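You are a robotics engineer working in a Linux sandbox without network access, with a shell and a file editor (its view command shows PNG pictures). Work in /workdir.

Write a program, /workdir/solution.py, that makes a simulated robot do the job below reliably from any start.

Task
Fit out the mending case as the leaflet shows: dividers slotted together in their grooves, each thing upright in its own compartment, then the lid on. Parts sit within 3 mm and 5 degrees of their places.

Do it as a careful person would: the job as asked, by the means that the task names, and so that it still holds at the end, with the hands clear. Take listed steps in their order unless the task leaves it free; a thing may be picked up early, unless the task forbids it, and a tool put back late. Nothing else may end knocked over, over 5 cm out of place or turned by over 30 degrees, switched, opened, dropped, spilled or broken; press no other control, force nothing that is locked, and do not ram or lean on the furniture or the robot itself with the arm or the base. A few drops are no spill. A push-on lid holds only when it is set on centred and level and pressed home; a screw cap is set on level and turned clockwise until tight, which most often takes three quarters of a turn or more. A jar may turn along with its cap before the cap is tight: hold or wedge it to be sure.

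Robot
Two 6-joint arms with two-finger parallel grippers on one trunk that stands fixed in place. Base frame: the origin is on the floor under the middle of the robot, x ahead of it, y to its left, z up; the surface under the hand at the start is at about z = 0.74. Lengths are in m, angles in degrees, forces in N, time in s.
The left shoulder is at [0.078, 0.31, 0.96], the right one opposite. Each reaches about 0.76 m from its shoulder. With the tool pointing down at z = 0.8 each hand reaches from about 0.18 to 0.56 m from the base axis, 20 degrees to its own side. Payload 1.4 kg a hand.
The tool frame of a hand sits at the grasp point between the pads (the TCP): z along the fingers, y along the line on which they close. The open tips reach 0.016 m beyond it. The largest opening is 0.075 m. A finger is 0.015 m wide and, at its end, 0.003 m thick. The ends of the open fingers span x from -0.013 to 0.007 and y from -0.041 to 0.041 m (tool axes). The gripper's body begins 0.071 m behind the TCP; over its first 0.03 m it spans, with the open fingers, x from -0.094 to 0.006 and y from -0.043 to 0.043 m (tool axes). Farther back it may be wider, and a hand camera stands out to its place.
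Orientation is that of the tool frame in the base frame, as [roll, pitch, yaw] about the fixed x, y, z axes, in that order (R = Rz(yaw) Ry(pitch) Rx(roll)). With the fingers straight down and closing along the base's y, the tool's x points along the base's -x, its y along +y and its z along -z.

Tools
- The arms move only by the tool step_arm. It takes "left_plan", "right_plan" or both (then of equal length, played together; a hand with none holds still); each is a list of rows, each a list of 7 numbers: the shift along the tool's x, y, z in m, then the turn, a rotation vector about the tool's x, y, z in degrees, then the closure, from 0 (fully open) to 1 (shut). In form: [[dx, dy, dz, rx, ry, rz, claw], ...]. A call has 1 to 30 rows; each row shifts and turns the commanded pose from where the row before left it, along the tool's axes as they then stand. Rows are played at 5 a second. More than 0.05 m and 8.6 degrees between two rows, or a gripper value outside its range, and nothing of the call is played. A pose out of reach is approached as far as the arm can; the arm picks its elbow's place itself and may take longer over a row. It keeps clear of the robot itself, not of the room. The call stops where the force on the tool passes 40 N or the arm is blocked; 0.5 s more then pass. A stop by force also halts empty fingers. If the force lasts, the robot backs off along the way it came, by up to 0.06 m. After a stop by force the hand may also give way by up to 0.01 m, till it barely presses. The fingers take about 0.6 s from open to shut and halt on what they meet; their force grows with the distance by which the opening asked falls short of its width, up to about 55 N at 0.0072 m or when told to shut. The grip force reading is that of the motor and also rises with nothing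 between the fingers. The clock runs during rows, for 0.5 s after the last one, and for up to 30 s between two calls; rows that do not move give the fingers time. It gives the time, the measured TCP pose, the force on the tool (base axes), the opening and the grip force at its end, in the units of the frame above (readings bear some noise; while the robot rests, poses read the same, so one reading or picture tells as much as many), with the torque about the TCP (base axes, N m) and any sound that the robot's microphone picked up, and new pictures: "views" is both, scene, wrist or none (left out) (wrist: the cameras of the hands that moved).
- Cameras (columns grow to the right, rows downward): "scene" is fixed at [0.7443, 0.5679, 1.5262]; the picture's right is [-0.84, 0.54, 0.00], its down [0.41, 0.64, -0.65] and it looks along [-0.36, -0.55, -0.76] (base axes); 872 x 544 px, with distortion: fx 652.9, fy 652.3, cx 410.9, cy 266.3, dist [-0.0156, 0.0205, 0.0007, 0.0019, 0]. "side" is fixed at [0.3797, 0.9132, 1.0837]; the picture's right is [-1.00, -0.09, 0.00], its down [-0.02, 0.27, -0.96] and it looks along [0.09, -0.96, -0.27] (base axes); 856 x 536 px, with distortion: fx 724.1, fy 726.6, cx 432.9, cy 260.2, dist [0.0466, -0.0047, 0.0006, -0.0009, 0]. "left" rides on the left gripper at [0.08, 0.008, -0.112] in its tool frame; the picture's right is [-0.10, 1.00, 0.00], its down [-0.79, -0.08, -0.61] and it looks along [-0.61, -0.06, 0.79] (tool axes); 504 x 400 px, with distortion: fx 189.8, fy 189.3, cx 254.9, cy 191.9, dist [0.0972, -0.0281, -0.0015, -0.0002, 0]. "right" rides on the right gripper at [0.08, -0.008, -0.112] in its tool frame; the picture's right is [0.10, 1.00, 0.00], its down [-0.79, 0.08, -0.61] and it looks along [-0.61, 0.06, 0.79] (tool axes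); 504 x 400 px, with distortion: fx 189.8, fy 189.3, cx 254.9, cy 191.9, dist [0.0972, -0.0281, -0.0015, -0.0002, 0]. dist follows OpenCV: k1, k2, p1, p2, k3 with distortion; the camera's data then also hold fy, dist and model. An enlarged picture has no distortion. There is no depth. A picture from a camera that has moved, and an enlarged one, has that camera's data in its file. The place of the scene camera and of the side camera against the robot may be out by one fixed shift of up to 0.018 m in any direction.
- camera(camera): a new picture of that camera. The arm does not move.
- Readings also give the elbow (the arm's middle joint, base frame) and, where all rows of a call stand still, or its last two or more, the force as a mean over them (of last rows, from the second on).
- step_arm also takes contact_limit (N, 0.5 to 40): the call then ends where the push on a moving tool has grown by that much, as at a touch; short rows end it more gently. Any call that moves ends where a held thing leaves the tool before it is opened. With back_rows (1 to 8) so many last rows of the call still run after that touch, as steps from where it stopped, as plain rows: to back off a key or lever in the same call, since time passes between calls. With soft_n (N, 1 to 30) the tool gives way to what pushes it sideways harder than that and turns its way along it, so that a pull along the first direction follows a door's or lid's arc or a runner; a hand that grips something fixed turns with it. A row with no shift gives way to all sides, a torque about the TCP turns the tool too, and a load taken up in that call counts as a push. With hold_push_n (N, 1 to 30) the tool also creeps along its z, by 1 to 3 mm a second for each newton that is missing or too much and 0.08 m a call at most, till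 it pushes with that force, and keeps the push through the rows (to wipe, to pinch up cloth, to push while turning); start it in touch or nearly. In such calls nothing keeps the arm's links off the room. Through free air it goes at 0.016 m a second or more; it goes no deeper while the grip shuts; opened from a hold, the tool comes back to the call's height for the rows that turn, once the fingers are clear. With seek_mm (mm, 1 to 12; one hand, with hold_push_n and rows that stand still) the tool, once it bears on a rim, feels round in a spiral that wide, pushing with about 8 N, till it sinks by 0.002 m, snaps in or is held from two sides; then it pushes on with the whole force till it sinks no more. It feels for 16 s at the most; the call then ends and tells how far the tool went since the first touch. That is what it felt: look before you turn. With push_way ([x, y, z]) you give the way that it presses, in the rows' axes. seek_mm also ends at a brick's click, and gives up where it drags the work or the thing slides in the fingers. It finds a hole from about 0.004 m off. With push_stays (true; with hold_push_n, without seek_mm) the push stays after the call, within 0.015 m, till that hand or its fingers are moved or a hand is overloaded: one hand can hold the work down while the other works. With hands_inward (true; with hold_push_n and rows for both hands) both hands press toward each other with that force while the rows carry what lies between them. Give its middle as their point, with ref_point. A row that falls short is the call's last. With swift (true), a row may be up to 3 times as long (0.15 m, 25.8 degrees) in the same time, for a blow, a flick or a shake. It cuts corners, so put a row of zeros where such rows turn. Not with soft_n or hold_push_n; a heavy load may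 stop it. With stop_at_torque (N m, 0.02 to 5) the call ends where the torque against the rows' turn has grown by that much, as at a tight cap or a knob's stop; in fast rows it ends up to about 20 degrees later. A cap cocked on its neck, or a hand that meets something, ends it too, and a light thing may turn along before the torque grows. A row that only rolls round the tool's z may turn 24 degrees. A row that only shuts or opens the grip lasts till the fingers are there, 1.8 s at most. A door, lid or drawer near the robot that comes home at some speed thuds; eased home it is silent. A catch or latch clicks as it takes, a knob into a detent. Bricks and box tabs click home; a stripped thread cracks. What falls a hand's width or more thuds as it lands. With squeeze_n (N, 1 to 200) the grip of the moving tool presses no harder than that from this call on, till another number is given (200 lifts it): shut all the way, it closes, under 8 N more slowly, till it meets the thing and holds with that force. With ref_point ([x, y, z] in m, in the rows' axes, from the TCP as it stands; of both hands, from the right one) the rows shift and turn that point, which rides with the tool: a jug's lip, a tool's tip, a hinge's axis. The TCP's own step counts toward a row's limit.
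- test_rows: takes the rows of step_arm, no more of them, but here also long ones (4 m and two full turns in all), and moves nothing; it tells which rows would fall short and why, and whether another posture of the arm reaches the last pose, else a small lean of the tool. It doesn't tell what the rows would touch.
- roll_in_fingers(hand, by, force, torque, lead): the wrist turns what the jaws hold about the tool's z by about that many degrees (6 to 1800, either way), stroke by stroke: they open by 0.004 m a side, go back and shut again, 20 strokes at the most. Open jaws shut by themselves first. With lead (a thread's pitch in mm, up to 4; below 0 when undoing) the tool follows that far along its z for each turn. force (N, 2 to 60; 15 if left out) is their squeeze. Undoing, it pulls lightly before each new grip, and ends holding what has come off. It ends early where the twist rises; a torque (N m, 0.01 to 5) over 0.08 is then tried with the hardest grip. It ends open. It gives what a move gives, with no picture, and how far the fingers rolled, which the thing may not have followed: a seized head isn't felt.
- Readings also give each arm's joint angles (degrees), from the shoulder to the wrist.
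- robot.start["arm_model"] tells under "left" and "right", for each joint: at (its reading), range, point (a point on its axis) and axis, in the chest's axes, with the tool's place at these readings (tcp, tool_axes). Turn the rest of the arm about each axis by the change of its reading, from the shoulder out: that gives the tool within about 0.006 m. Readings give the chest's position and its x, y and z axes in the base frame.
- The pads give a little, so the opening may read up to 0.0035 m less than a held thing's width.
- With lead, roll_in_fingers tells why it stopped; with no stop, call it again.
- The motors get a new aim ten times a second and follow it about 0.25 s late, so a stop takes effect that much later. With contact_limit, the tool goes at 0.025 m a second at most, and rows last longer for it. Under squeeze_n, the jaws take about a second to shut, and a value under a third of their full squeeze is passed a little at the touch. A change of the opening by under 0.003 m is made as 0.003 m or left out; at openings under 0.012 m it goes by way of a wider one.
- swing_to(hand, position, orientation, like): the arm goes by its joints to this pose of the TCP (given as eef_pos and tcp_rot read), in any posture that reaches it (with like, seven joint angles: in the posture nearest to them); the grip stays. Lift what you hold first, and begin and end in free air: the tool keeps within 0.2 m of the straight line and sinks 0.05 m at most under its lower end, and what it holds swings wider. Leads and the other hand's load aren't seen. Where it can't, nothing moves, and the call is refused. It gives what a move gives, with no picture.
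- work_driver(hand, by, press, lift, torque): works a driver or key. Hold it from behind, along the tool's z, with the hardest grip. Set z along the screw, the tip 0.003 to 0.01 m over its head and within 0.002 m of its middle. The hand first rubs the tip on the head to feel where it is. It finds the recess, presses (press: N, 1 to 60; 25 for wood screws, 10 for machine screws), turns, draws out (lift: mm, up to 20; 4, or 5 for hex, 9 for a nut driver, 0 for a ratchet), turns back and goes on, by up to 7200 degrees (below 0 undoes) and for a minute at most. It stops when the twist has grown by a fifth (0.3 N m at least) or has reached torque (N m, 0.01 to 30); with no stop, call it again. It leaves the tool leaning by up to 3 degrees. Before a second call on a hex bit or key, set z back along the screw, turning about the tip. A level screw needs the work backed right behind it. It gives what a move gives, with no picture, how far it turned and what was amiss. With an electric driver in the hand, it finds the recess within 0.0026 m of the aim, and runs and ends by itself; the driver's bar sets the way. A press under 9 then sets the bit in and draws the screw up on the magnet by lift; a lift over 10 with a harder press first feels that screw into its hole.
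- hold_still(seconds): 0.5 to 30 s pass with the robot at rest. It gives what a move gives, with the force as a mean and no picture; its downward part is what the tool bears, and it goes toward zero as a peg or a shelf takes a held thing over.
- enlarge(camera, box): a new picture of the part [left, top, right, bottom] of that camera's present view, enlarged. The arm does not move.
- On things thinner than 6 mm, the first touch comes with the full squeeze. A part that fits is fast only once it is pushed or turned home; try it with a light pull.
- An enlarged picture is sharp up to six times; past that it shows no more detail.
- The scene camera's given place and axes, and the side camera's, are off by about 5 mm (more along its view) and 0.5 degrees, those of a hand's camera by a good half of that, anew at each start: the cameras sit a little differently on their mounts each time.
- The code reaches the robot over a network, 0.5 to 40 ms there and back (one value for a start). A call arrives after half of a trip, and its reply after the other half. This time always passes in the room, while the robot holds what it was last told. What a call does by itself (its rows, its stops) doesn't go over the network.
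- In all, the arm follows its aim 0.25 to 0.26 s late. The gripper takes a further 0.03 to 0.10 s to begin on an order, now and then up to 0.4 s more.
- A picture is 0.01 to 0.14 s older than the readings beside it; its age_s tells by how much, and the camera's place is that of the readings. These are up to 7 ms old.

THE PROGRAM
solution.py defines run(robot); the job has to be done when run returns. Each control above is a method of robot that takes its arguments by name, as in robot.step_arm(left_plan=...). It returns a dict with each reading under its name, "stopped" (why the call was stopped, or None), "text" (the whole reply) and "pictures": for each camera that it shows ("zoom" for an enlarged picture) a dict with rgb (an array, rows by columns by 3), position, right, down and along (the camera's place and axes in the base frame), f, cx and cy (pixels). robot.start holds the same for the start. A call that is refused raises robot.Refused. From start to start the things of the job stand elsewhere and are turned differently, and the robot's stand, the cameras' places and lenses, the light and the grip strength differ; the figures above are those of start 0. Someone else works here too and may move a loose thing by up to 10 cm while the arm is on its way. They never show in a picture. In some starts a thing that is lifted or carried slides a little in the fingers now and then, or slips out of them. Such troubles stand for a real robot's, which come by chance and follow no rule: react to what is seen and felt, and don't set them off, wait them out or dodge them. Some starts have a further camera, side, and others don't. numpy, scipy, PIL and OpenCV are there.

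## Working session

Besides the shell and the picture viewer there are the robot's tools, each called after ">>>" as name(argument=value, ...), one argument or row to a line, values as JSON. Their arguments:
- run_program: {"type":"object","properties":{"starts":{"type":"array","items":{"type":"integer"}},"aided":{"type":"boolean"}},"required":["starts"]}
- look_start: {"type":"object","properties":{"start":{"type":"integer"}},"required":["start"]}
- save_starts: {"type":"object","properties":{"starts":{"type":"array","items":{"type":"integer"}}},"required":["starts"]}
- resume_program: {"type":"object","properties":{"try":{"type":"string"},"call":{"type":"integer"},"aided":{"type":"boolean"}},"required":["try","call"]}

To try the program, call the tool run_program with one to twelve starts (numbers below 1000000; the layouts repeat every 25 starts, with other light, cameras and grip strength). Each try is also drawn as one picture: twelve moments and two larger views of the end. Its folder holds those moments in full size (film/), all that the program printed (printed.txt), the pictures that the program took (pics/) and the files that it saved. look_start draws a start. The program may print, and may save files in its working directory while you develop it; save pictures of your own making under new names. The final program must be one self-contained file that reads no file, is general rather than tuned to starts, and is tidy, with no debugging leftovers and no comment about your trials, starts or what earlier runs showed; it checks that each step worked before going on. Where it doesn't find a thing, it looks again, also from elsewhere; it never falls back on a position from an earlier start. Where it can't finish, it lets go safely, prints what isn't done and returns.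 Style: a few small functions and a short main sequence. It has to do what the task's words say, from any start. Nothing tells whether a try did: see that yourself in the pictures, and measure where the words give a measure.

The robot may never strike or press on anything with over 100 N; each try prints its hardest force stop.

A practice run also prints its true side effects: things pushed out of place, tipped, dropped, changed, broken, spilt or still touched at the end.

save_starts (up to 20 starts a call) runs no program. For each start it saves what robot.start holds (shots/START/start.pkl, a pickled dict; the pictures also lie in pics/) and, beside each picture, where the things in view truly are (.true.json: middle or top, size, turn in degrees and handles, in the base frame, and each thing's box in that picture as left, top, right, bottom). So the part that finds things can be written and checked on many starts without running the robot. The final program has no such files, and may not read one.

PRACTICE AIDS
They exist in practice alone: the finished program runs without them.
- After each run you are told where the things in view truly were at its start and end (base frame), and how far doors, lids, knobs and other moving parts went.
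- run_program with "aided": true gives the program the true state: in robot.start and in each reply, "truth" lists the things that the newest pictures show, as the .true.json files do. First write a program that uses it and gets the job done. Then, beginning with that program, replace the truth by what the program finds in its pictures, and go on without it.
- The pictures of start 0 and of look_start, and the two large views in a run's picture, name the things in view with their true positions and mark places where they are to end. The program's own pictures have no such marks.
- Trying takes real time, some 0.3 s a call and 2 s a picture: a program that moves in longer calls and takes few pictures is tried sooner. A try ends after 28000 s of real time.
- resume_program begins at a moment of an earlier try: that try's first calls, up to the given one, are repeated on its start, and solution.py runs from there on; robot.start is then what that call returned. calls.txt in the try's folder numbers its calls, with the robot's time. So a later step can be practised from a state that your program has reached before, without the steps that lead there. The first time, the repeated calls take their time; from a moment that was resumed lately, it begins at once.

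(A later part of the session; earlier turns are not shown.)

```bash
cd /workdir; cat src/c_vision.py
```

```text
# ---------------------------------------------------------------- pictures

# Each paint from dark to light, as red, green and blue in percent of the table's: on sides, then on tops.
PAINTS = {
    "table": ([(40, 40, 40)], [(75, 75, 75), (115, 115, 115)]),
    "hand": ([(3, 3, 3)], [(20, 20, 20), (40, 40, 40)]),
    "case": ([(9, 5, 2), (45, 28, 20)], [(58, 36, 26), (84, 58, 43), (102, 82, 69)]),
    "felt": ([(8, 14, 10)], [(26, 35, 28), (54, 66, 58)]),
    "rack": ([(10, 10, 10)], [(24, 24, 23), (54, 53, 53)]),
    "ply": ([(16, 11, 6), (64, 52, 35)], [(92, 80, 61), (140, 129, 108)]),
    "lit ply": ([(72, 60, 42)], [(92, 80, 61), (140, 129, 108)]),
    "grey": ([(8, 8, 8)], [(66, 65, 66), (88, 87, 88)]),
    "brown": ([(6, 4, 2)], [(48, 29, 19), (69, 48, 35)]),
    "blue": ([(3, 5, 12), (19, 28, 64)], [(23, 33, 73), (38, 52, 96)]),
    "black": ([(4, 4, 4)], [(20, 20, 19), (38, 37, 35)]),
    "core": ([(22, 16, 9), (64, 54, 40)], [(90, 81, 70), (120, 108, 93)]),
    "red": ([(14, 3, 3), (60, 17, 17)], [(81, 23, 23), (100, 36, 37), (115, 66, 68)]),
    "white": ([(26, 24, 21), (92, 88, 84)], [(114, 110, 105), (138, 134, 130)]),
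    "green": ([(4, 9, 5), (20, 40, 24)], [(25, 59, 33), (40, 72, 47), (62, 84, 66)]),
    "purple": ([(9, 6, 12), (38, 26, 49)], [(58, 38, 74), (75, 54, 90), (102, 88, 109)]),
    "orange": ([(22, 9, 4), (82, 38, 18)], [(104, 53, 24), (126, 70, 34), (131, 85, 60)]),
    "yellow": ([(22, 16, 4), (82, 63, 20)], [(110, 87, 28), (127, 103, 41), (136, 113, 59)]),
    "pink": ([(22, 12, 14), (75, 45, 54)], [(106, 68, 80), (134, 90, 104)]),
    "wood": ([(19, 14, 9), (66, 52, 36)], [(88, 71, 52), (123, 106, 87)]),
    "gold": ([(22, 14, 3)], [(58, 42, 12), (100, 81, 35), (132, 112, 64), (144, 137, 103)]),
}


class View:
    """A hand camera's picture, with the arm's read joint angles, the hand's shape and the table's colour."""

    def __init__(self, picture, joints=None, hand=None, white=None):
        self.rgb = picture["rgb"].astype(np.float32)
        self.size = np.array(self.rgb.shape[1::-1])
        self.focal = np.array([picture["f"], picture.get("fy", picture["f"])])
        self.centre = np.array([picture["cx"], picture["cy"]])
        self.lens = np.array(picture.get("dist", np.zeros(5)), float)
        self.at, self.joints, self.white = given_pose(picture), joints, white
        self.hand = Body("hand", hand) if hand else None

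    def tones(self):
        """The picture in percent of the colour that the table has round each pixel."""
        small = cv2.resize(self.rgb, None, fx=0.25, fy=0.25, interpolation=cv2.INTER_AREA) / self.white
        light = small.mean(2, keepdims=True)
        plain = (np.ptp(small, axis=2, keepdims=True) < 0.1 * light) & (light > 0.5)
        level = np.ones_like(light)
        for spread, band in ((8, 0.6), (4, 0.2), (4, 0.1)):
            weight = plain * np.exp(-((light / level - 1) / band) ** 2)
            sums = cv2.GaussianBlur(np.dstack([small * weight, weight]), (0, 0), spread)
            local = (sums[..., :3] + 0.02) / (sums[..., 3:] + 0.02)
            level = local.mean(2, keepdims=True)
        return (100 * self.rgb / cv2.resize(local * self.white, tuple(self.size))).astype(np.float32)

    def pixels(self, points):
        """Where points of the room lie in the picture (far outside it, if they are out of sight)."""
        local = apply(inverse(self.at), points)
        x, y = np.moveaxis(local[..., :2] / np.maximum(local[..., 2:], 1e-4), -1, 0)
        k1, k2, p1, p2, k3 = self.lens
        r2 = np.minimum(x * x + y * y, 3.0)
        gain = 1 + r2 * (k1 + r2 * (k2 + r2 * k3))
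        bent = np.stack([x * gain + 2 * p1 * x * y + p2 * (r2 + 2 * x * x),
                         y * gain + 2 * p2 * x * y + p1 * (r2 + 2 * y * y)], -1)
        return bent * self.focal + self.centre

    def rays(self, pixels):
        flat = (np.reshape(pixels, (-1, 1, 2)) - self.centre) / self.focal
        flat = cv2.undistortPoints(flat, np.eye(3), self.lens).reshape(-1, 2)
        rays = np.column_stack([flat, np.ones(len(flat))]) @ self.at[:3, :3].T
        return rays / norm(rays)[:, None]

    def shows(self, pixels, margin=2):
        return np.all((pixels > margin) & (pixels < self.size - 1 - margin), axis=-1)

    def colours(self, pixels):
        return sample(self.tones, pixels)

    def uncovered(self, bodies):
        """A picture that is 1 where neither the hand nor one of the bodies should show."""
        mask = np.ones(self.rgb.shape[:2], np.uint8)
        for body in [self.hand, *bodies]:
            for solid in body.solids:
                ends = apply(body.at, solid.edges)
                points = np.concatenate([ends[:, 0], ends[:, 1], ends.mean(1)])
                points = points[apply(inverse(self.at), points)[:, 2] > 0.01]
                if len(points) > 2:
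                    cv2.fillConvexPoly(mask, cv2.convexHull(self.pixels(points).round().astype(np.int32)), 0)
        return cv2.erode(mask, np.ones((5, 5))).astype(np.float32)


def table_colour(views):
    """The table's colour in one camera: that of the many plain, light pixels that look down on it."""
    spots = np.mgrid[0.35:0.65:0.01, -0.3:0.4:0.01, TABLE:1].reshape(3, -1).T
    colours = []
    for view in views:
        pixels = view.pixels(spots)
        colours.append(sample(view.rgb, pixels[:, None])[view.shows(pixels), 0])
    colours = np.concatenate(colours)
    light = colours.mean(1)
    plain = (np.ptp(colours, axis=1) < 0.25 * light) & (light >= np.percentile(light, 50))
    clean = plain & (colours.max(1) < 250)
    tint = np.median(colours[clean if clean.sum() > 50 else plain], axis=0)
    return tint * np.median(light[plain]) / tint.mean()


def given_pose(picture):
    matrix = pose(picture["position"])
    axes = np.column_stack([picture["right"], picture["down"], picture["along"]])
    matrix[:3, :3] = Rotation.from_matrix(axes).as_matrix()
    return matrix


def sample(image, pixels):
    grid = np.asarray(pixels, np.float32).reshape(len(pixels), -1, 2)
    values = cv2.remap(image, grid, None, cv2.INTER_LINEAR, borderMode=cv2.BORDER_REPLICATE)
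    return values.reshape(pixels.shape[:-1] + image.shape[2:])


def likeness(colours, paint, lit=False):
    """1 for a colour that the paint can have (lit: on a top face), falling towards 0 for others."""
    sides, tops = PAINTS[paint]
    shades = np.array(tops if lit else sides + tops, np.float32)
    gap = np.inf
    for dark, step in zip(shades, np.diff(shades, axis=0)):
        share = np.clip((colours - dark) @ step / (step @ step), 0, 1)
        gap = np.minimum(gap, ((colours - dark - share[..., None] * step) ** 2).sum(-1))
    return 1 / (1 + gap / (5 + 0.02 * colours.sum(-1) + 0.1 * np.ptp(shades, axis=1).max()) ** 2) ** 3


def cast(view, pixels, bodies):
    """The solid that each pixel should show (None for the table)."""
    rays = view.rays(pixels)
    nearest, hit = np.full(len(rays), np.inf), np.full(len(rays), None)
    for body in bodies:
        eye, local = apply(inverse(body.at), view.at[:3, 3]), rays @ body.at[:3, :3]
        for solid in body.solids:
            far = solid.entry(eye, local)
            hit[far < nearest] = solid
            nearest = np.minimum(nearest, far)
    return hit


def outline(view, body, others, step=7):
    """Visible points of a body's outline: place, pixel, outward normal, paint inside and outside."""
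    eye = apply(inverse(body.at), view.at[:3, 3])
    parts = []
    for solid in body.solids:
        spacing = step * norm(solid.middle - eye) / view.focal[0]
        points, ways = solid.rim(eye, min(spacing, max(solid.radius / 5, 3 * MM)))
        parts.append((points, ways, np.tile(solid.middle, (len(points), 1)), np.full(len(points), solid)))
    points, ways, middles, owners = map(np.concatenate, zip(*parts))
    pixels = view.pixels(apply(body.at, points))
    normals = (view.pixels(apply(body.at, points + 1e-4 * ways)) - pixels)[:, ::-1] * (1, -1)
    inward = view.pixels(apply(body.at, points + 0.02 * (middles - points))) - pixels
    normals *= (-np.sign((normals * inward).sum(1)) / (norm(normals) + 1e-12))[:, None]
    keep = np.flatnonzero(view.shows(pixels, 4))
    if len(keep) == 0:
        return None
    probes = pixels[keep] + normals[keep] * np.reshape([-0.2, -2, 0.2, 2], (4, 1, 1))
    hits = cast(view, probes, [body, *others, *([view.hand] if view.hand and body.name != 'hand' else [])]).reshape(4, -1)
    paints = np.array([[solid.paint if solid else "table" for solid in row] for row in hits])
    clean = ((hits[0] == owners[keep]) & (paints[0] == paints[1]) & (paints[2] == paints[3])
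             & (paints[0] != paints[2]))
    keep = keep[clean]
    return (points[keep], pixels[keep], normals[keep], paints[0, clean], paints[2, clean]) if len(keep) else None


def find_edges(view, pixels, normals, inner, outer, reach):
    """How far along each normal the inner paint gives way to the outer one, and how clearly."""
    steps = np.arange(-reach - 4, reach + 4.1, 0.5)
    line = pixels[:, None] + normals[:, None] * steps[:, None]
    across = (normals[:, ::-1] * (1, -1))[:, None]
    colours = np.mean([view.colours(line + k * across) for k in (-1.5, 0, 1.5)], axis=0)
    is_in, is_out = np.zeros((2, *colours.shape[:2]))
    for like, paints in ((is_in, inner), (is_out, outer)):
        for paint in set(paints):
            like[paints == paint] = likeness(colours[paints == paint], paint)
    total = is_in + is_out + 0.03
    mid = np.arange(8, len(steps) - 8)
    before, after = mid[:, None] - np.arange(2, 7), mid[:, None] + np.arange(2, 7)
    score = (is_in / total)[:, before].mean(2) * (is_out / total)[:, after].mean(2)
    jump = norm(colours[:, mid + 2] - colours[:, mid - 2])
    merit = score * np.sqrt(jump) * (1 - 0.3 * (steps[mid] / reach) ** 2) * view.shows(line[:, mid], 3)
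    best = mid[merit.argmax(1)]
    rows = np.arange(len(pixels))
    around = colours[rows[:, None], best[:, None] + np.arange(-5, 6)]
    change = around[:, -1] - around[:, 0]
    share = np.einsum("nkc,nc->nk", around - around[:, :1], change) / ((change ** 2).sum(1)[:, None] + 1e-6)
    rise = np.maximum(np.diff(share, axis=1), 0) ** 2 + 1e-9
    offsets = steps[best] + (rise * np.arange(-2.25, 2.3, 0.5)).sum(1) / rise.sum(1)
    return offsets, score[rows, best - 8] * np.minimum(norm(change) / 7, 1)


def nudged(at, pivot, change):
    """A pose shifted by change[:3] and turned by change[3:] about a pivot, all in its own axes."""
    return at @ pose(pivot + change[:3], change[3:]) @ pose(-pivot)


def fit(views, body, others, slack, reaches=(12, 6, 3), pivot=(0, 0, 0)):
    """Settles a body on its edges in the views.

    slack says how far its pose may be out along and about its own axes (mm and degrees),
    reaches how far edges are sought (mm). Gives the body and the share of its outline found.
    """
    pivot = np.array(pivot, float)
    slack = np.array(slack, float) * np.repeat([MM, DEG], 3)
    start, change, found = body.at, np.zeros(6), 0.0
    for reach in reaches:
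        marks = [m for m in (edge_marks(view, body, others, reach * MM) for view in views) if m]
        if not marks:
            return body, 0.0
        weight = np.concatenate([m[4] for m in marks])
        scale = np.concatenate([np.full(len(m[4]), max(m[5] / 4, 0.6)) for m in marks])

        def misses(change):
            at = nudged(start, pivot, change * slack)
            return np.concatenate([((view.pixels(apply(at, points)) - seen) * normals).sum(1)
                                   for view, points, seen, normals, _, _ in marks]) / scale

        for width in (4, 2, 1, 1, 1, 1):
            miss = misses(change)
            slope = np.column_stack([misses(change + 1e-3 * axis) - miss for axis in np.eye(6)]) / 1e-3
            trust = 0.5 * weight / (1 + (miss / width) ** 2) ** 2
            change = change - np.linalg.solve(slope.T @ (slope * trust[:, None]) + np.eye(6),
                                              slope.T @ (miss * trust) + change)
        body = body.placed(nudged(start, pivot, change * slack))
        found = np.mean((weight > 0.2) & (np.abs(misses(change)) < 2))
    return body, found


def edge_marks(view, body, others, reach):
    """A body's outline points paired with the edges found near them."""
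    seen = outline(view, body, others)
    if seen is None:
        return None
    points, pixels, normals, inner, outer = seen
    reach = max(2.0, round(reach * view.focal[0] / np.median(norm(apply(body.at, points) - view.at[:3, 3]))))
    offsets, clearness = find_edges(view, pixels, normals, inner, outer, reach)
    return view, points, pixels + normals * offsets[:, None], normals, clearness * (clearness > 0.1), reach


CELL = 3 * MM
GRID = np.moveaxis(np.mgrid[0.18:0.84:CELL, -0.55:0.65:CELL], 0, -1)


def chart(views, masks, paint, height):
    """From above, on GRID: how much each spot at a height over the table looks like a lit paint."""
    points = np.dstack([GRID, np.full(GRID.shape[:2], TABLE + height)])
    total, weights = np.zeros((2, *GRID.shape[:2]))
    for view, mask in zip(views, masks):
        pixels = view.pixels(points)
        weight = sample(mask, pixels) * view.shows(pixels) * (0.3 / norm(points - view.at[:3, 3])) ** 3
        seen = weight > 0.05
        if seen.any():
            total[seen] += weight[seen] * likeness(view.colours(pixels)[seen], paint, lit=True)
        weights += weight * seen
    return total / (weights + 0.1)


def stencils(solids, yaw):
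    """For each paint and height among the solids' tops: +1 spread over these tops, -1 round them."""
    half = int(max(norm(solid.corners[:, :2]).max() for solid in solids) / CELL) + 6
    tops = {}
    for solid in solids:
        face = solid.corners[solid.corners[:, 2] > solid.top - 4 * MM]
        corners = apply(standing(0, 0, yaw), face)[:, 1::-1] / CELL + half
        fine = tops.setdefault((solid.paint, round(solid.top, 4)), np.zeros((8 * half + 4,) * 2, np.uint8))
        cv2.fillConvexPoly(fine, cv2.convexHull((4 * corners + 1.5).round().astype(np.int32)), 255)
    tops = {key: cv2.resize(fine, None, fx=0.25, fy=0.25, interpolation=cv2.INTER_AREA) / 255 for key, fine in tops.items()}
    area = sum(np.sqrt(top.sum()) for top in tops.values())
    result = {}
    for (paint, height), top in tops.items():
        same = np.max([other for key, other in tops.items() if key[0] == paint], axis=0)
        ring = cv2.dilate(same, np.ones((11, 11))) - cv2.dilate(same, np.ones((3, 3)))
        result[paint, height] = (top / top.sum() - 0.8 * ring / ring.sum()) * np.sqrt(top.sum()) / area
    return result


def sightings(views, solids, others):
    """Yields the places on the table that look most like the solids from above, the likeliest first."""
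    masks = [view.uncovered(others) for view in views]
    charts = {key: chart(views, masks, *key) for key in stencils(solids, 0)}
    size = max(solid.radius for solid in solids)
    yaws = np.arange(-90, 90, 5) * DEG if size > 50 * MM else [0.0]
    scores = np.array([sum(cv2.filter2D(charts[key], -1, stencil, borderType=cv2.BORDER_CONSTANT)
                           for key, stencil in stencils(solids, yaw).items()) for yaw in yaws])
    while True:
        turn, *cell = np.unravel_index(scores.argmax(), scores.shape)
        yield standing(*GRID[tuple(cell)], yaws[turn])
        scores[:, norm(GRID - GRID[tuple(cell)]) < 0.8 * size] = -1


def resemblance(view, body, others):
    """For each of a body's paints that should show, how well the colours there agree with it, from 0 to 1."""
    corners = view.pixels(apply(body.at, np.concatenate([solid.corners for solid in body.solids])))
    pixels = np.stack(np.meshgrid(*np.linspace(corners.min(0), corners.max(0), 22).T), -1).reshape(-1, 2)
    pixels = pixels[view.shows(pixels)]
    if len(pixels) == 0:
        return [0.0]
    probes = pixels + np.reshape([(1, 0), (-1, 0), (0, 1), (0, -1)], (4, 1, 2))
    hits = cast(view, probes, [body, *others, view.hand]).reshape(4, -1)
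    colours, shares = view.colours(pixels), []
    for paint in {solid.paint for solid in body.solids}:
        inside = np.any([(hits == solid).all(0) for solid in body.solids if solid.paint == paint], axis=0)
        if inside.any():
            shares.append(likeness(colours[inside], paint).mean())
    return shares or [0.0]


def openness(view, body, others):
    """The share of a body's top that a view should show."""
    points = np.concatenate([0.7 * solid.corners[::3] + 0.3 * solid.middle for solid in body.solids])
    pixels = view.pixels(apply(body.at, points))
    inside = view.shows(pixels, 6)
    if not inside.any():
        return 0.0
    hits = cast(view, pixels[inside], [body, *others, view.hand])
    return sum(hit in body.solids for hit in hits) / len(points)


def confirm(views, body, others, slack=(8, 8, 0.1, 0.1, 0.1, 4), reaches=(12, 6, 3)):
    """Fits a body in each of the three views that show it best. Gives it and how sure that is, from 0 to 1."""
    merits = np.array([openness(view, body, others) ** 2 / norm(view.at[:3, 3] - body.at[:3, 3]) ** 2 for view in views])
    best = [i for i in np.argsort(-merits)[:3] if merits[i] > 0.3 * merits.max()]
    changes, sureness = [np.zeros(6)], [1e-6]
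    for i in best:
        fitted, found = fit([views[i]], body, others, slack, reaches)
        gap = inverse(body.at) @ fitted.at
        changes.append(np.append(gap[:3, 3], turn_of(gap)))
        sureness.append(found * min(resemblance(views[i], fitted, others)) * merits[i] / merits[best].sum())
    return body.placed(nudged(body.at, np.zeros(3), np.average(changes, 0, sureness))), sum(sureness)


def search(views, name, solids, others):
    """The body where the views show it best, and how sure that is."""
    best = None, 0.0
    for at in itertools.islice(sightings(views, solids, others), 6):
        best = max(best, confirm(views, Body(name, solids, at), others), key=lambda found: found[1])
        if best[1] > 0.5:
            break
    return best
```

```bash
cd /workdir; cat src/d_arm.py src/e_room.py
```

```text
# ---------------------------------------------------------------- arms

UPPER_ARM, FOREARM, WRIST, BEND = 0.264, 0.2522, 0.0742, 13.77 * DEG
TOOL = np.array([0.0442, 0, 0.166])
FULL_WIDTH = 0.075
STICTION = np.array([0.14, 0.45, -0.4, 0.15, 0.2, 0.15]) * DEG
TREMBLE = (2.5, -2.2, 1.9, -1.6, 1.3, -1, 0.7, -0.4, 0)
RUN_UP = 20 * MM
USUAL_LAG = np.array([0, 0, -2.5 * MM, 0, 0, 0])
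MOST_LAG = np.array([6 * MM, 6 * MM, 15 * MM, 2 * DEG, 2 * DEG, DEG])


def pointing(place, heading, tilt):
    """A hand pose: the fingers close level and lean from straight down towards the heading."""
    return pose(place, (0, 0, heading)) @ pose(turn=(0, np.pi - tilt, 0))


def forward(base, joints):
    """The tool's pose for the angles of base, shoulder, elbow, wrist pitch, wrist swing and roll."""
    turn, shoulder, elbow, pitch, swing, roll = joints
    return (pose(base, (0, 0, turn)) @ pose((0.02, 0, 0), (0, shoulder, 0))
            @ pose((0, 0, UPPER_ARM), (0, elbow - BEND, 0)) @ pose((0, 0, FOREARM), (0, pitch + BEND, 0))
            @ pose((0, 0, WRIST), (swing, 0, 0)) @ pose(turn=(0, 0, roll)) @ pose(TOOL))


def backward(base, at):
    """The joint angles for a pose of the tool, and the reach left over (m; below 0 if it is out of reach)."""
    wrist = apply(at, -TOOL) - base
    turn = np.arctan2(wrist[1], wrist[0])
    axes = pose(turn=(0, 0, -turn))[:3, :3] @ at[:3, :3]
    lean = np.arctan2(axes[0, 2], axes[2, 2]) % (2 * np.pi)
    swing, roll = -np.arcsin(axes[1, 2]), np.arctan2(axes[1, 0], axes[1, 1])
    out, up = np.hypot(*wrist[:2]) - 0.02 - WRIST * np.sin(lean), wrist[2] - WRIST * np.cos(lean)
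    span = np.hypot(out, up)
    fold = np.arccos(np.clip((span ** 2 - UPPER_ARM ** 2 - FOREARM ** 2) / (2 * UPPER_ARM * FOREARM), -1, 1))
    shoulder = np.arctan2(out, up) - np.arctan2(FOREARM * np.sin(fold), UPPER_ARM + FOREARM * np.cos(fold))
    joints = np.array([turn, shoulder, fold + BEND, lean - shoulder - fold - BEND, swing, roll])
    free = np.min(np.array([100, 112, 162, 86, 84, 112]) - np.abs(joints) / DEG) * 2 * MM
    return joints, min(UPPER_ARM + FOREARM - span, free, np.hypot(*wrist[:2]) - 0.08)


def arc(base, start, end, pace):
    """Poses from start to end round the arm's base, at most pace (m) and 7 degrees apart, easing out."""
    ends = []
    for at in (start, end):
        turn = bearing(base, at[:3, 3])
        ends.append((turn, inverse(pose(base, (0, 0, turn))) @ at))
    (first, near), (last, far) = ends
    twist, sweep = turn_of(inverse(near) @ far), last - first
    length = np.hypot(norm(far[:3, 3] - near[:3, 3]), sweep * max(near[0, 3], far[0, 3]))
    count = int(max(1, np.ceil(length / pace), np.ceil((abs(sweep) + norm(twist)) / (7 * DEG))))
    shares = np.append(np.arange(1, count), count - np.array([0.4, 0.12, 0])) / count
    return [pose(base, (0, 0, first + share * sweep)) @ pose(share * (far[:3, 3] - near[:3, 3]))
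            @ near @ pose(turn=share * twist) for share in shares]


def bearing(origin, place):
    return np.arctan2(place[1] - origin[1], place[0] - origin[0])


def raised(at, height):
    return pose((0, 0, height)) @ at


class Arm:
    """One arm with its hand and camera. Goals are true poses: the readings' errors are allowed for."""

    def __init__(self, robot, name):
        self.robot, self.name = robot, name
        self.side = 1 if name == "left" else -1
        self.base = np.array(robot.start["chest position"]) + (0.06, 0.3 * self.side, 0)
        self.rest = pointing((0.22, 0.45 * self.side, 0.93), 0.7 * self.side, 0)
        self.offsets = np.zeros(6)  # true joint angles less read ones
        self.lag = USUAL_LAG  # how far the hand stays behind its aim: shift and turn
        self.note(robot.start)
        self.aim, self.closure = self.read, 0.0
        self.camera = View(robot.start["pictures"][name])
        self.eye, self.camera.at = inverse(self.read) @ self.camera.at, np.eye(4)
        self.white = self.load = None

    def note(self, reply):
        turn = Rotation.from_euler("xyz", reply[f"{self.name}_tcp_rot"], degrees=True).as_rotvec()
        self.read = pose(reply[f"{self.name}_eef_pos"], turn)
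        self.width = reply[f"{self.name}_gripper_width"]

    def joints(self, at):
        return backward(self.base, at)[0]

    @property
    def at(self):
        return forward(self.base, self.joints(self.read) + self.offsets)

    def spare(self, goal):
        """The reach left over at a goal."""
        joints, spare = backward(self.base, goal)
        return spare if spare < 0 else backward(self.base, forward(self.base, joints - self.offsets))[1]

    def drawn_in(self, goal):
        """The goal, brought nearer to the arm's base as far as is needed to reach it."""
        for _ in range(40):
            if self.spare(goal) > 3 * MM:
                break
            goal = pose((self.base - goal[:3, 3]) * (0.01, 0.01, 0)) @ goal
        return goal

    def play(self, aims, **options):
        """Commands the aims one after the other; gives the reason if the robot stopped short."""
        for first in range(0, len(aims), 30):
            rows = []
            for aim in aims[first:first + 30]:
                step = inverse(self.aim) @ aim
                shift, turn = step[:3, 3].round(4), (turn_of(step) / DEG).round(2)
                self.aim = self.aim @ pose(shift, turn * DEG)
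                rows.append([*shift.tolist(), *turn.tolist(), float(self.closure)])
            reply = self.robot.step_arm(**{f"{self.name}_plan": rows}, **options)
            self.note(reply)
            if reply["stopped"] or "out of reach" in reply["text"]:
                self.aim = self.read
                return reply["stopped"] or "out of reach"
        return None

    def aim_for(self, goal):
        return shifted(forward(self.base, self.joints(goal) - self.offsets), self.lag)

    def follow(self, aims):
        stopped = self.play(aims)
        if stopped:
            raise Trouble(f"the {self.name} arm was stopped: {stopped}")

    def move(self, *goals, pace=0.04):
        aims = [self.aim]
        for goal in goals:
            aims += arc(self.base, aims[-1], self.aim_for(goal), pace)
        self.follow(aims[1:])

    def sink(self, goal, within=np.inf):
        """Comes down on a goal. Friction holds the hand back alike each time, so the miss is allowed for next time."""
        for _ in range(4):
            top, end = self.aim_for(self.drawn_in(raised(goal, RUN_UP))), self.aim_for(goal)
            self.follow(arc(self.base, self.aim, top, 0.015) + arc(self.base, top, end, 0.005))
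            miss = gap_to(goal, self.at)
            self.lag = np.clip(self.lag + miss * np.repeat([0.6, 0.4], 3), -MOST_LAG, MOST_LAG)
            if norm(miss[:3] * (1, 1, 0.3)) < within:
                break

    def tremble(self):
        """A dying tremble of all joints, which works a part past what it catches on."""
        joints = self.joints(self.aim)
        self.follow([forward(self.base, joints + STICTION * size) for size in np.repeat(TREMBLE, 2)])

    def travel(self, goal, height=0.11):
        """Goes to a goal by way of a height over the table that clears what stands on it."""
        start, end = (self.drawn_in(raised(at, max(0.0, TABLE + height - at[2, 3]))) for at in (self.at, goal))
        self.lag = USUAL_LAG
        self.move(start, end, self.drawn_in(goal))

    def grip(self, width, squeeze=200):
        self.closure = np.clip(1 - width / FULL_WIDTH, 0, 1)
        self.play([self.aim] * 2, squeeze_n=squeeze)

    def park(self):
        if distance(self.at, self.rest) > 0.05:
            self.travel(self.rest, 0.15)
            angles = Rotation.from_matrix(self.rest[:3, :3]).as_euler("xyz", degrees=True)
            self.note(self.robot.swing_to(hand=self.name, position=self.rest[:3, 3].tolist(), orientation=angles.tolist()))
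            self.aim = self.rest

    def look(self, points=None):
        """A new view; if points are given, an enlarged one of them."""
        if points is None:
            picture = self.robot.camera(camera=self.name)["pictures"][self.name]
        else:
            pixels = np.clip(self.camera.pixels(apply(inverse(self.at @ self.eye), points)), 8, self.camera.size - 8)
            box = np.append(pixels.min(0) - 8, pixels.max(0) + 8).astype(int).tolist()
            picture = self.robot.enlarge(camera=self.name, box=box)["pictures"]["zoom"]
        return self.orient(View(picture, self.joints(self.read), gripper(round(self.width / MM)), self.white))

    def held(self):
        """What the hand holds, where it is now, as a list."""
        return [self.load.placed(self.at @ self.load.at)] if self.load else []

    def orient(self, view):
        """Gives a view of this arm's camera the pose that the calibration holds to be true."""
        view.hand.at = forward(self.base, view.joints + self.offsets)
        view.at = view.hand.at @ self.eye
        return view


# ---------------------------------------------------------------- what stands where

class Room:
    """The arms, and what is known to stand where."""

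    def __init__(self, robot):
        self.left, self.right = self.arms = Arm(robot, "left"), Arm(robot, "right")
        self.loose = {}  # on the table, by name
        self.stowed = {}  # in the case, by name, with poses in the case's frame
        self.slotted = []  # the names of the dividers that have become part of the case
        self.bare = None  # on GRID: where the table is bare, but for the job's own things

    @property
    def case(self):
        return self.loose["case"]

    def bodies(self, *but):
        stowed = [body.placed(self.case.at @ body.at) for body in self.stowed.values()]
        held = [body for arm in self.arms for body in arm.held()]
        return [body for body in [*self.loose.values(), *stowed, *held] if body.name not in but]

    def things(self):
        """The small things that still stand on the table."""
        return [body for name, body in self.loose.items() if name in THINGS]

    def take(self, arm):
        """Gets the other arm out of this one's way."""
        for other in self.arms:
            if other is not arm:
                other.park()
        return arm

    def nearest(self, place):
        return min(self.arms, key=lambda arm: norm(arm.base - place))


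def viewpoint(arm, target, swerve, tilt, span):
    """A pose within reach that shows the target ahead of the fingers, as nearly as can be the one asked."""
    ways = itertools.product((1, 0.7, 0.4), np.arange(0, 40, 5), np.arange(0, 0.25, 0.03))
    for share, steeper, farther in sorted(ways, key=lambda way: way[1] / 5 + way[2] / 0.03 - way[0] * 8):
        at = pointing((0, 0, 0), bearing(arm.base, target) + share * swerve * DEG, (tilt + steeper) * DEG)
        sight = arm.eye[:3, 3] + (span + farther) * np.array([-0.26, 0, 0.97])
        at[:3, 3] = target - apply(at, sight)
        if arm.spare(at) > 0.01 and at[2, 3] > TABLE + 0.11:
            return at
    raise Trouble("there is no place to look from")


def sight_case(view, guess):
    """The case as one view of an uncalibrated arm shows it, or None."""
    for start in (guess, None):
        if start is None:
            start = next(sightings([view], CASE, []))
            if guess is not None:
                start = start @ pose(turn=(0, 0, np.pi * round(yaw_of(inverse(guess) @ start) / np.pi)))
        case, found = fit([view], Body("case", CASE, start), [], (20, 20, 12, 4, 4, 5), (25, 15, 8, 4, 3, 2))
        if found > 0.6:
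            return case
    return None


def adjust(room, shots):
    """Finds the joint offsets and the case's place that best explain where each camera saw the case."""
    start = room.case.at
    spread = np.concatenate([np.tile([0.7, 0.7, 0.7, 2.5, 2.5, 3], 2) * DEG, [0.1, 0.1, 1]])

    def misses(change):
        room.left.offsets, room.right.offsets, shift = np.split(change * spread, [6, 12])
        room.case.at = start @ standing(*shift, z=0)
        gaps = [inverse(room.case.at) @ arm.orient(view).at @ seen for arm, view, seen in shots]
        return np.concatenate([change, *(gap[:3, 3] / (1.2 * MM) for gap in gaps),
                               *(turn_of(gap) / (0.5, 0.5, 0.3) / DEG for gap in gaps)])

    misses(least_squares(misses, np.zeros(15)).x)


def find_eye(arm, views):
    """Finds where the camera sits on the hand, from the outline of the fingers."""
    for view in views:
        view.at = arm.eye
    fingers = Body("hand", gripper(round(arm.width / MM))[:4], np.eye(4))
    fingers, _ = fit(views, fingers, [], (3, 3, 3, 0.15, 0.15, 0.15), (8, 4, 2), pivot=arm.eye[:3, 3])
    arm.eye = inverse(fingers.at) @ arm.eye
    for view in views:
        arm.orient(view)


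def overlook(arm):
    """Views of an arm's half of the table."""
    views = []
    for x, y, tilt in ((0.37, 0.36, 0), (0.52, 0.28, 20), (0.35, 0.1, 0), (0.46, 0.09, 18)):
        arm.travel(pointing((x, y * arm.side + 0.05, TABLE + 0.21), 0, tilt * DEG))
        views.append(arm.look())
    return views


def calibrate(room):
    """Each arm looks over its half of the table, then at the case from several sides. Gives all the views."""
    views, shots = [], []
    for arm in room.arms:
        own = overlook(room.take(arm))
        arm.white = table_colour(own)
        for view in own:
            view.white = arm.white
        find_eye(arm, own)
        if "case" not in room.loose:
            room.loose["case"] = Body("case", CASE, next(sightings(own[1:], CASE, [])))
        count = len(shots)
        for swerve, tilt, span in ((0, 0, 0.24), (-45, 10, 0.25), (0, 35, 0.38), (45, 10, 0.25), (20, 25, 0.2)):
            arm.move(viewpoint(arm, room.case.at[:3, 3], swerve, tilt, span))
            own.append(arm.look())
            case = sight_case(own[-1], room.case.at)
            if case:
                shots.append((arm, own[-1], inverse(own[-1].at) @ case.at))
                adjust(room, shots)
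        if len(shots) < count + 3:
            raise Trouble("the case was not found")
        views += [(arm, view) for view in own]
    room.case.at = standing(*room.case.at[:2, 3], wrap(yaw_of(room.case.at) + 80 * DEG, np.pi) - 80 * DEG)
    return [arm.orient(view) for arm, view in views]


def look_at(room, place, swerve=0):
    """A view from above of a place and of what is round it."""
    arm = room.take(room.nearest(place))
    arm.travel(viewpoint(arm, place, swerve, 0, 0.27))
    return arm.look()


def seek(room, name, solids, views, near=None):
    """Finds a body in the views; failing that in new ones, first of where it may be, then of the whole table."""
    room.loose.pop(name, None)
    for attempt in range(5):
        body, sure = search(views, name, solids, room.bodies()) if views else (None, 0)
        if sure > (0.3 if attempt < 4 else 0.2):
            room.loose[name] = body
            return body
        if attempt < 3 and (near is not None or body):
            place = body.at[:3, 3] if near is None or sure > 0.08 else near
            views = views + [look_at(room, place, (0, 40, -40)[attempt])]
        elif attempt < 4:
            views = [view for arm in room.arms for view in overlook(room.take(arm))]
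    raise Trouble(f"the {name} was not found")


def survey(room, views):
    """Finds the lid, the rack and the things, and where the table is bare."""
    for name, solids in {"lid": LID, "rack": racked(DIVIDERS), **THINGS}.items():
        seek(room, name, solids, views)
    plain = chart(views, [view.uncovered(room.bodies()) for view in views], "table", 0)
    own = np.min([norm(GRID - body.at[:2, 3]) for body in room.things()], axis=0) < 35 * MM
    room.bare = cv2.erode(((plain > 0.45) | own).astype(np.uint8), np.ones((21, 21))) > 0
```

```bash
cd /workdir; cat src/f_plan.py src/g_handle.py
```

```text
# ---------------------------------------------------------------- where the hand can go

PAD = np.array([-2.8, 0, 8]) * MM  # the middle of the pads, in the tool's frame
TIP = np.array([6.5, 0, 16]) * MM  # the lowest corner of the fingers


def grasp(place, heading, tilt):
    """The hand pose that has its pads over a place and its fingertips at the place's height."""
    at = pointing(place, heading, tilt) @ pose(-PAD)
    return raised(at, place[2] - apply(at, TIP)[2])


def dots(solids, spacing):
    """Points along the edges of some solids."""
    return np.concatenate([np.linspace(start, end, int(norm(end - start) / spacing) + 2)
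                           for solid in solids for start, end in solid.edges])


@functools.lru_cache(None)
def skin(width):
    """Points on the hand and on its camera, at an opening in mm."""
    ball = np.array(list(itertools.product((-2, -1, 1, 2), repeat=3)))
    ball = 22 * ball / norm(ball)[:, None]
    return np.concatenate([dots(gripper(width), 6 * MM), *((ball + (86, y, -120)) * MM for y in (-8, 8))])


def gaps(points, bodies):
    """How far the points keep off each of the bodies (0.05 m at most)."""
    points, result = points[points[:, 2] < TABLE + 0.09], np.full(len(bodies), 0.05)
    for i, body in enumerate(bodies):
        local = apply(inverse(body.at), points)
        for solid in body.solids:
            near = local[norm(local - solid.middle) < solid.radius + 0.03]
            result[i] = (near @ solid.planes[:, :3].T + solid.planes[:, 3]).max(1).min(initial=result[i])
    return result


def unease(arm, at, width, bodies):
    """How near a hand pose comes to the end of the arm's reach and to the bodies (inf where it won't do)."""
    spare = arm.spare(at)
    if spare < 3 * MM:
        return np.inf
    points = apply(at, skin(round(width / MM)))
    free = np.append(gaps(points, bodies), points[:, 2].min() - TABLE)
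    return np.inf if free.min() < -MM else 4 * np.exp(-spare / (8 * MM)) + np.exp(-free / (4 * MM)).sum()


def cheapest(choices):
    """Of (cost, ...) tuples the one with the least cost."""
    return min(choices, key=lambda choice: choice[0], default=(np.inf,))


def best_grasp(arm, place, tilt, width, bodies):
    """The easiest way to hold a round thing at a place: its unease and the hand's pose."""
    poses = [(swerve, grasp(place, bearing(arm.base, place) + swerve * DEG, tilt)) for swerve in range(-60, 61, 12)]
    return cheapest((unease(arm, at, width, bodies) + (swerve / 90) ** 2, at) for swerve, at in poses)


# ---------------------------------------------------------------- taking and placing by sight

def refit(room, view, name, slack):
    """Corrects the pose of a loose body by one view; tells whether the view shows it there."""
    body, others = room.loose[name], room.bodies(name)
    fitted, found = fit([view], body.placed(levelled(body.at)), others, slack, (14, 7, 3, 2))
    sure = found * max(resemblance(view, fitted, others))
    note("refit", name, (fitted.at - body.at)[:3, 3] / MM, turn_of(inverse(levelled(body.at)) @ fitted.at) / DEG, found, sure)
    if sure > 0.2:
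        body.at = fitted.at
    return sure > 0.2


def reach_for(room, arm, name, hold, width, slack):
    """Puts the open fingers round a loose body. hold is the hand's pose in the body's frame."""
    body = room.loose[name]
    room.take(arm).grip(width)
    arm.travel(raised(body.at @ hold, 0.045))
    for attempt in range(4):
        view = arm.look()
        if not refit(room, view, name, slack):
            raise Trouble(f"the {name} is not where it was")
        goal = body.at @ hold
        if attempt and distance(arm.at, goal) < 2.5 * MM:
            return
        if not attempt:
            arm.move(arm.drawn_in(raised(goal, 0.045)))
        arm.sink(goal, 2 * MM)


def take_up(room, arm, body, width, squeeze):
    """Shuts the fingers on a body that is so wide, and lifts it a little."""
    arm.grip(0, squeeze)
    note("grip", body.name, arm.width / MM)
    if not -5 * MM < arm.width - width < 3 * MM:
        raise Trouble(f"the fingers missed the {body.name}")
    at = inverse(arm.at) @ body.at
    at[1, 3] = 0
    arm.load = body.placed(at)
    room.loose.pop(body.name, None)


def refit_load(room, arm, views, slack):
    """Corrects by some views how the load sits in the fingers."""
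    load, others = arm.held()[0], room.bodies(arm.load.name)
    fitted, found = fit(views, load, others, slack, (8, 4, 2, 1.5), pivot=apply(inverse(arm.load.at), PAD))
    note("load", load.name, (inverse(load.at) @ fitted.at)[:3, 3] / MM, turn_of(inverse(load.at) @ fitted.at) / DEG, found)
    if found < 0.15:
        raise Trouble(f"the {load.name} is not seen in the fingers")
    arm.load.at = inverse(arm.at) @ fitted.at


CASE_SLACK = (8, 8, 6, 2, 2, 3)
SHIFTS = np.array([0, 0, 0, -0.5, 0.5, 0, -1, 1, 0, -0.5, 0.5, -1.5, 1.5, 0, -1, 1, -2, 2, 0, 0]) * MM


def watch(room, arm, swerve):
    """Brings an arm's camera to where it sees the case from the side, clear of the other hand."""
    arm.travel(viewpoint(arm, room.case.at[:3, 3], swerve, 35, 0.42))


def side_view(room, arm):
    """An enlarged view of the case and of what is over it, with the case taken to stand where it is known to."""
    view = arm.look(apply(room.case.at, list(itertools.product((-0.11, 0.11), (-0.08, 0.08), (0, 0.08)))))
    case, found = fit([view], room.case, room.bodies("case"), CASE_SLACK, (14, 7, 3, 2, 1.5))
    note("side", (case.at - room.case.at)[:3, 3] / MM, turn_of(inverse(room.case.at) @ case.at) / DEG, found)
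    if found < 0.3:
        raise Trouble("the case is not where it was")
    view.at, view.hand.at = (room.case.at @ inverse(case.at) @ at for at in (view.at, view.hand.at))
    return view


def offsets(room, arm, seat):
    """How far each corner of the load is from where it would be at a pose in the case's frame."""
    corners = np.concatenate([solid.corners for solid in arm.load.solids])
    return apply(inverse(room.case.at) @ arm.held()[0].at, corners) - apply(seat, corners)


def misfit(room, arm, seat, slack, watcher=None):
    """The load's offsets from a seat by new views: the hand's own, and the watching arm's if there is one."""
    views = [arm.look()]
    if not refit(room, views[0], "case", CASE_SLACK):
        raise Trouble("the case is not where it was")
    refit_load(room, arm, views + ([side_view(room, watcher)] if watcher else []), slack)
    return offsets(room, arm, seat)


def hand_for(room, arm, seat, height=0.0):
    """The hand's pose that has the load at a height over a pose in the case's frame."""
    return room.case.at @ raised(seat, height) @ inverse(arm.load.at)


def find_mouth(room, arm, seat, mouth, measure):
    """Pecks with the load at a close-fitting seat until it is in the seat's mouth, so high over the seat."""
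    for shift in SHIFTS:
        aim = seat @ pose((shift, 0, 0))
        arm.sink(hand_for(room, arm, aim, mouth + 4 * MM), 0.9 * MM)
        if norm(measure(aim)[:, :2]).max() < 1.3 * MM:
            arm.move(hand_for(room, arm, aim, mouth - 8 * MM), pace=0.005)
            note("landed", offsets(room, arm, seat).mean(0) / MM)
            if offsets(room, arm, seat)[:, 2].mean() < mouth - 4 * MM:
                return
    raise Trouble(f"the {arm.load.name} does not go in")


def work_in(room, arm, seat, mouth, measure):
    """Works the load into a close-fitting seat and down to its bottom."""
    find_mouth(room, arm, seat, mouth, measure)
    for attempt, push in enumerate(np.array([6, 6, 10, 16, 22]) * MM):
        arm.move(hand_for(room, arm, seat, -push), pace=0.005)
        if attempt:
            arm.tremble()
        heights = measure(seat)[:, 2]
        if heights.mean() < 1.2 * MM and heights.max() < 2.2 * MM:
            return
    raise Trouble(f"the {arm.load.name} does not go home")


def let_go(arm, gap):
    """Opens the fingers by a gap on each side. Gives the body that they held."""
    body = arm.held()[0]
    arm.load = None
    arm.grip(arm.width + 2 * gap)
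    return body


# ---------------------------------------------------------------- the small things

# How high up the fingertips take a thing and how wide it is there, in mm.
GRIPS = {name: (25, 28) for name in THINGS} | {"pin pot": (24, 30), "wax": (22, 30), "stand": (26, 11.5), "thimble": (4, 19)}
MIDDLE = np.array([0.3, 0])  # where both arms reach with ease
OPEN_GAP, FREE_GAP = 10 * MM, 3.5 * MM
THING_SLACK, HELD_THING_SLACK = (8, 8, 3, 0.1, 0.1, 0.1), (3, 0.5, 2, 0.5, 4, 0.1)


def plan_carry(room, name, place):
    """The easiest way to take a thing to a place: its unease, the arm and the hand's poses at both ends."""
    height, width = np.array(GRIPS[name]) * MM
    ways = []
    for arm, tilt in itertools.product(room.arms, np.arange(10, 51, 5) * DEG):
        first, last = (best_grasp(arm, spot + (0, 0, height), tilt, width + 2 * gap, room.bodies(name))
                       for spot, gap in ((room.loose[name].at[:3, 3], OPEN_GAP), (place, FREE_GAP)))
        ways.append((first[0] + last[0] + (tilt / DEG - 20) ** 2 / 600, arm, first[1], last[1]))
    return cheapest(ways)


def pick_thing(room, arm, name, at):
    """Takes a thing with the hand as in a pose."""
    thing, width = room.loose[name], GRIPS[name][1] * MM
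    thing.at = standing(*thing.at[:2, 3], yaw_of(at) + np.pi)
    reach_for(room, arm, name, inverse(thing.at) @ at, width + 2 * OPEN_GAP, THING_SLACK)
    take_up(room, arm, thing, width, 25)


def free_spots(room, name, keep_clear, near):
    """Bare places where a thing would be in nothing's way, the handiest first."""
    spots = GRID[::5, ::5][room.bare[::5, ::5]]
    taken = np.concatenate([keep_clear[keep_clear[:, 2] < TABLE + 0.06],
                            *(apply(body.at, dots(body.solids, 0.02)) for body in room.bodies(name))])
    space = cKDTree(taken[:, :2]).query(spots)[0]
    span = np.min([norm(spots - arm.base[:2]) for arm in room.arms], axis=0)
    cost = norm(spots - near) + 3 * np.maximum(0.06 - space, 0) + 3 * np.maximum(span - 0.42, 0)
    order = [i for i in np.argsort(cost) if space[i] > 0.04 and span[i] > 0.24]
    return [np.append(spots[i], TABLE) for i in order]


def set_aside(room, name, keep_clear, near):
    """Stands a thing on a free place of the table near a point."""
    for place in free_spots(room, name, keep_clear, near)[:60:3]:
        cost, arm, first, last = plan_carry(room, name, place)
        if cost < np.inf:
            break
    else:
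        raise Trouble(f"there is no room to set the {name} aside")
    note("aside", name, place, cost, arm.name)
    pick_thing(room, arm, name, first)
    arm.travel(raised(last, 0.02))
    refit_load(room, arm, [arm.look()], HELD_THING_SLACK)
    arm.move(standing(*place[:2], yaw_of(last) + np.pi, TABLE - 2 * MM) @ inverse(arm.load.at), pace=0.005)
    room.loose[name] = let_go(arm, OPEN_GAP)
    room.loose[name].at = levelled(room.loose[name].at)
    arm.move(arm.drawn_in(raised(arm.at, 0.045)), pace=0.015)


def make_room(room, points):
    """Sets aside the things that stand too near to some points."""
    things = room.things()
    for thing, gap in zip(things, gaps(points, things)):
        if gap < 12 * MM:
            set_aside(room, thing.name, points, thing.at[:2, 3])
```

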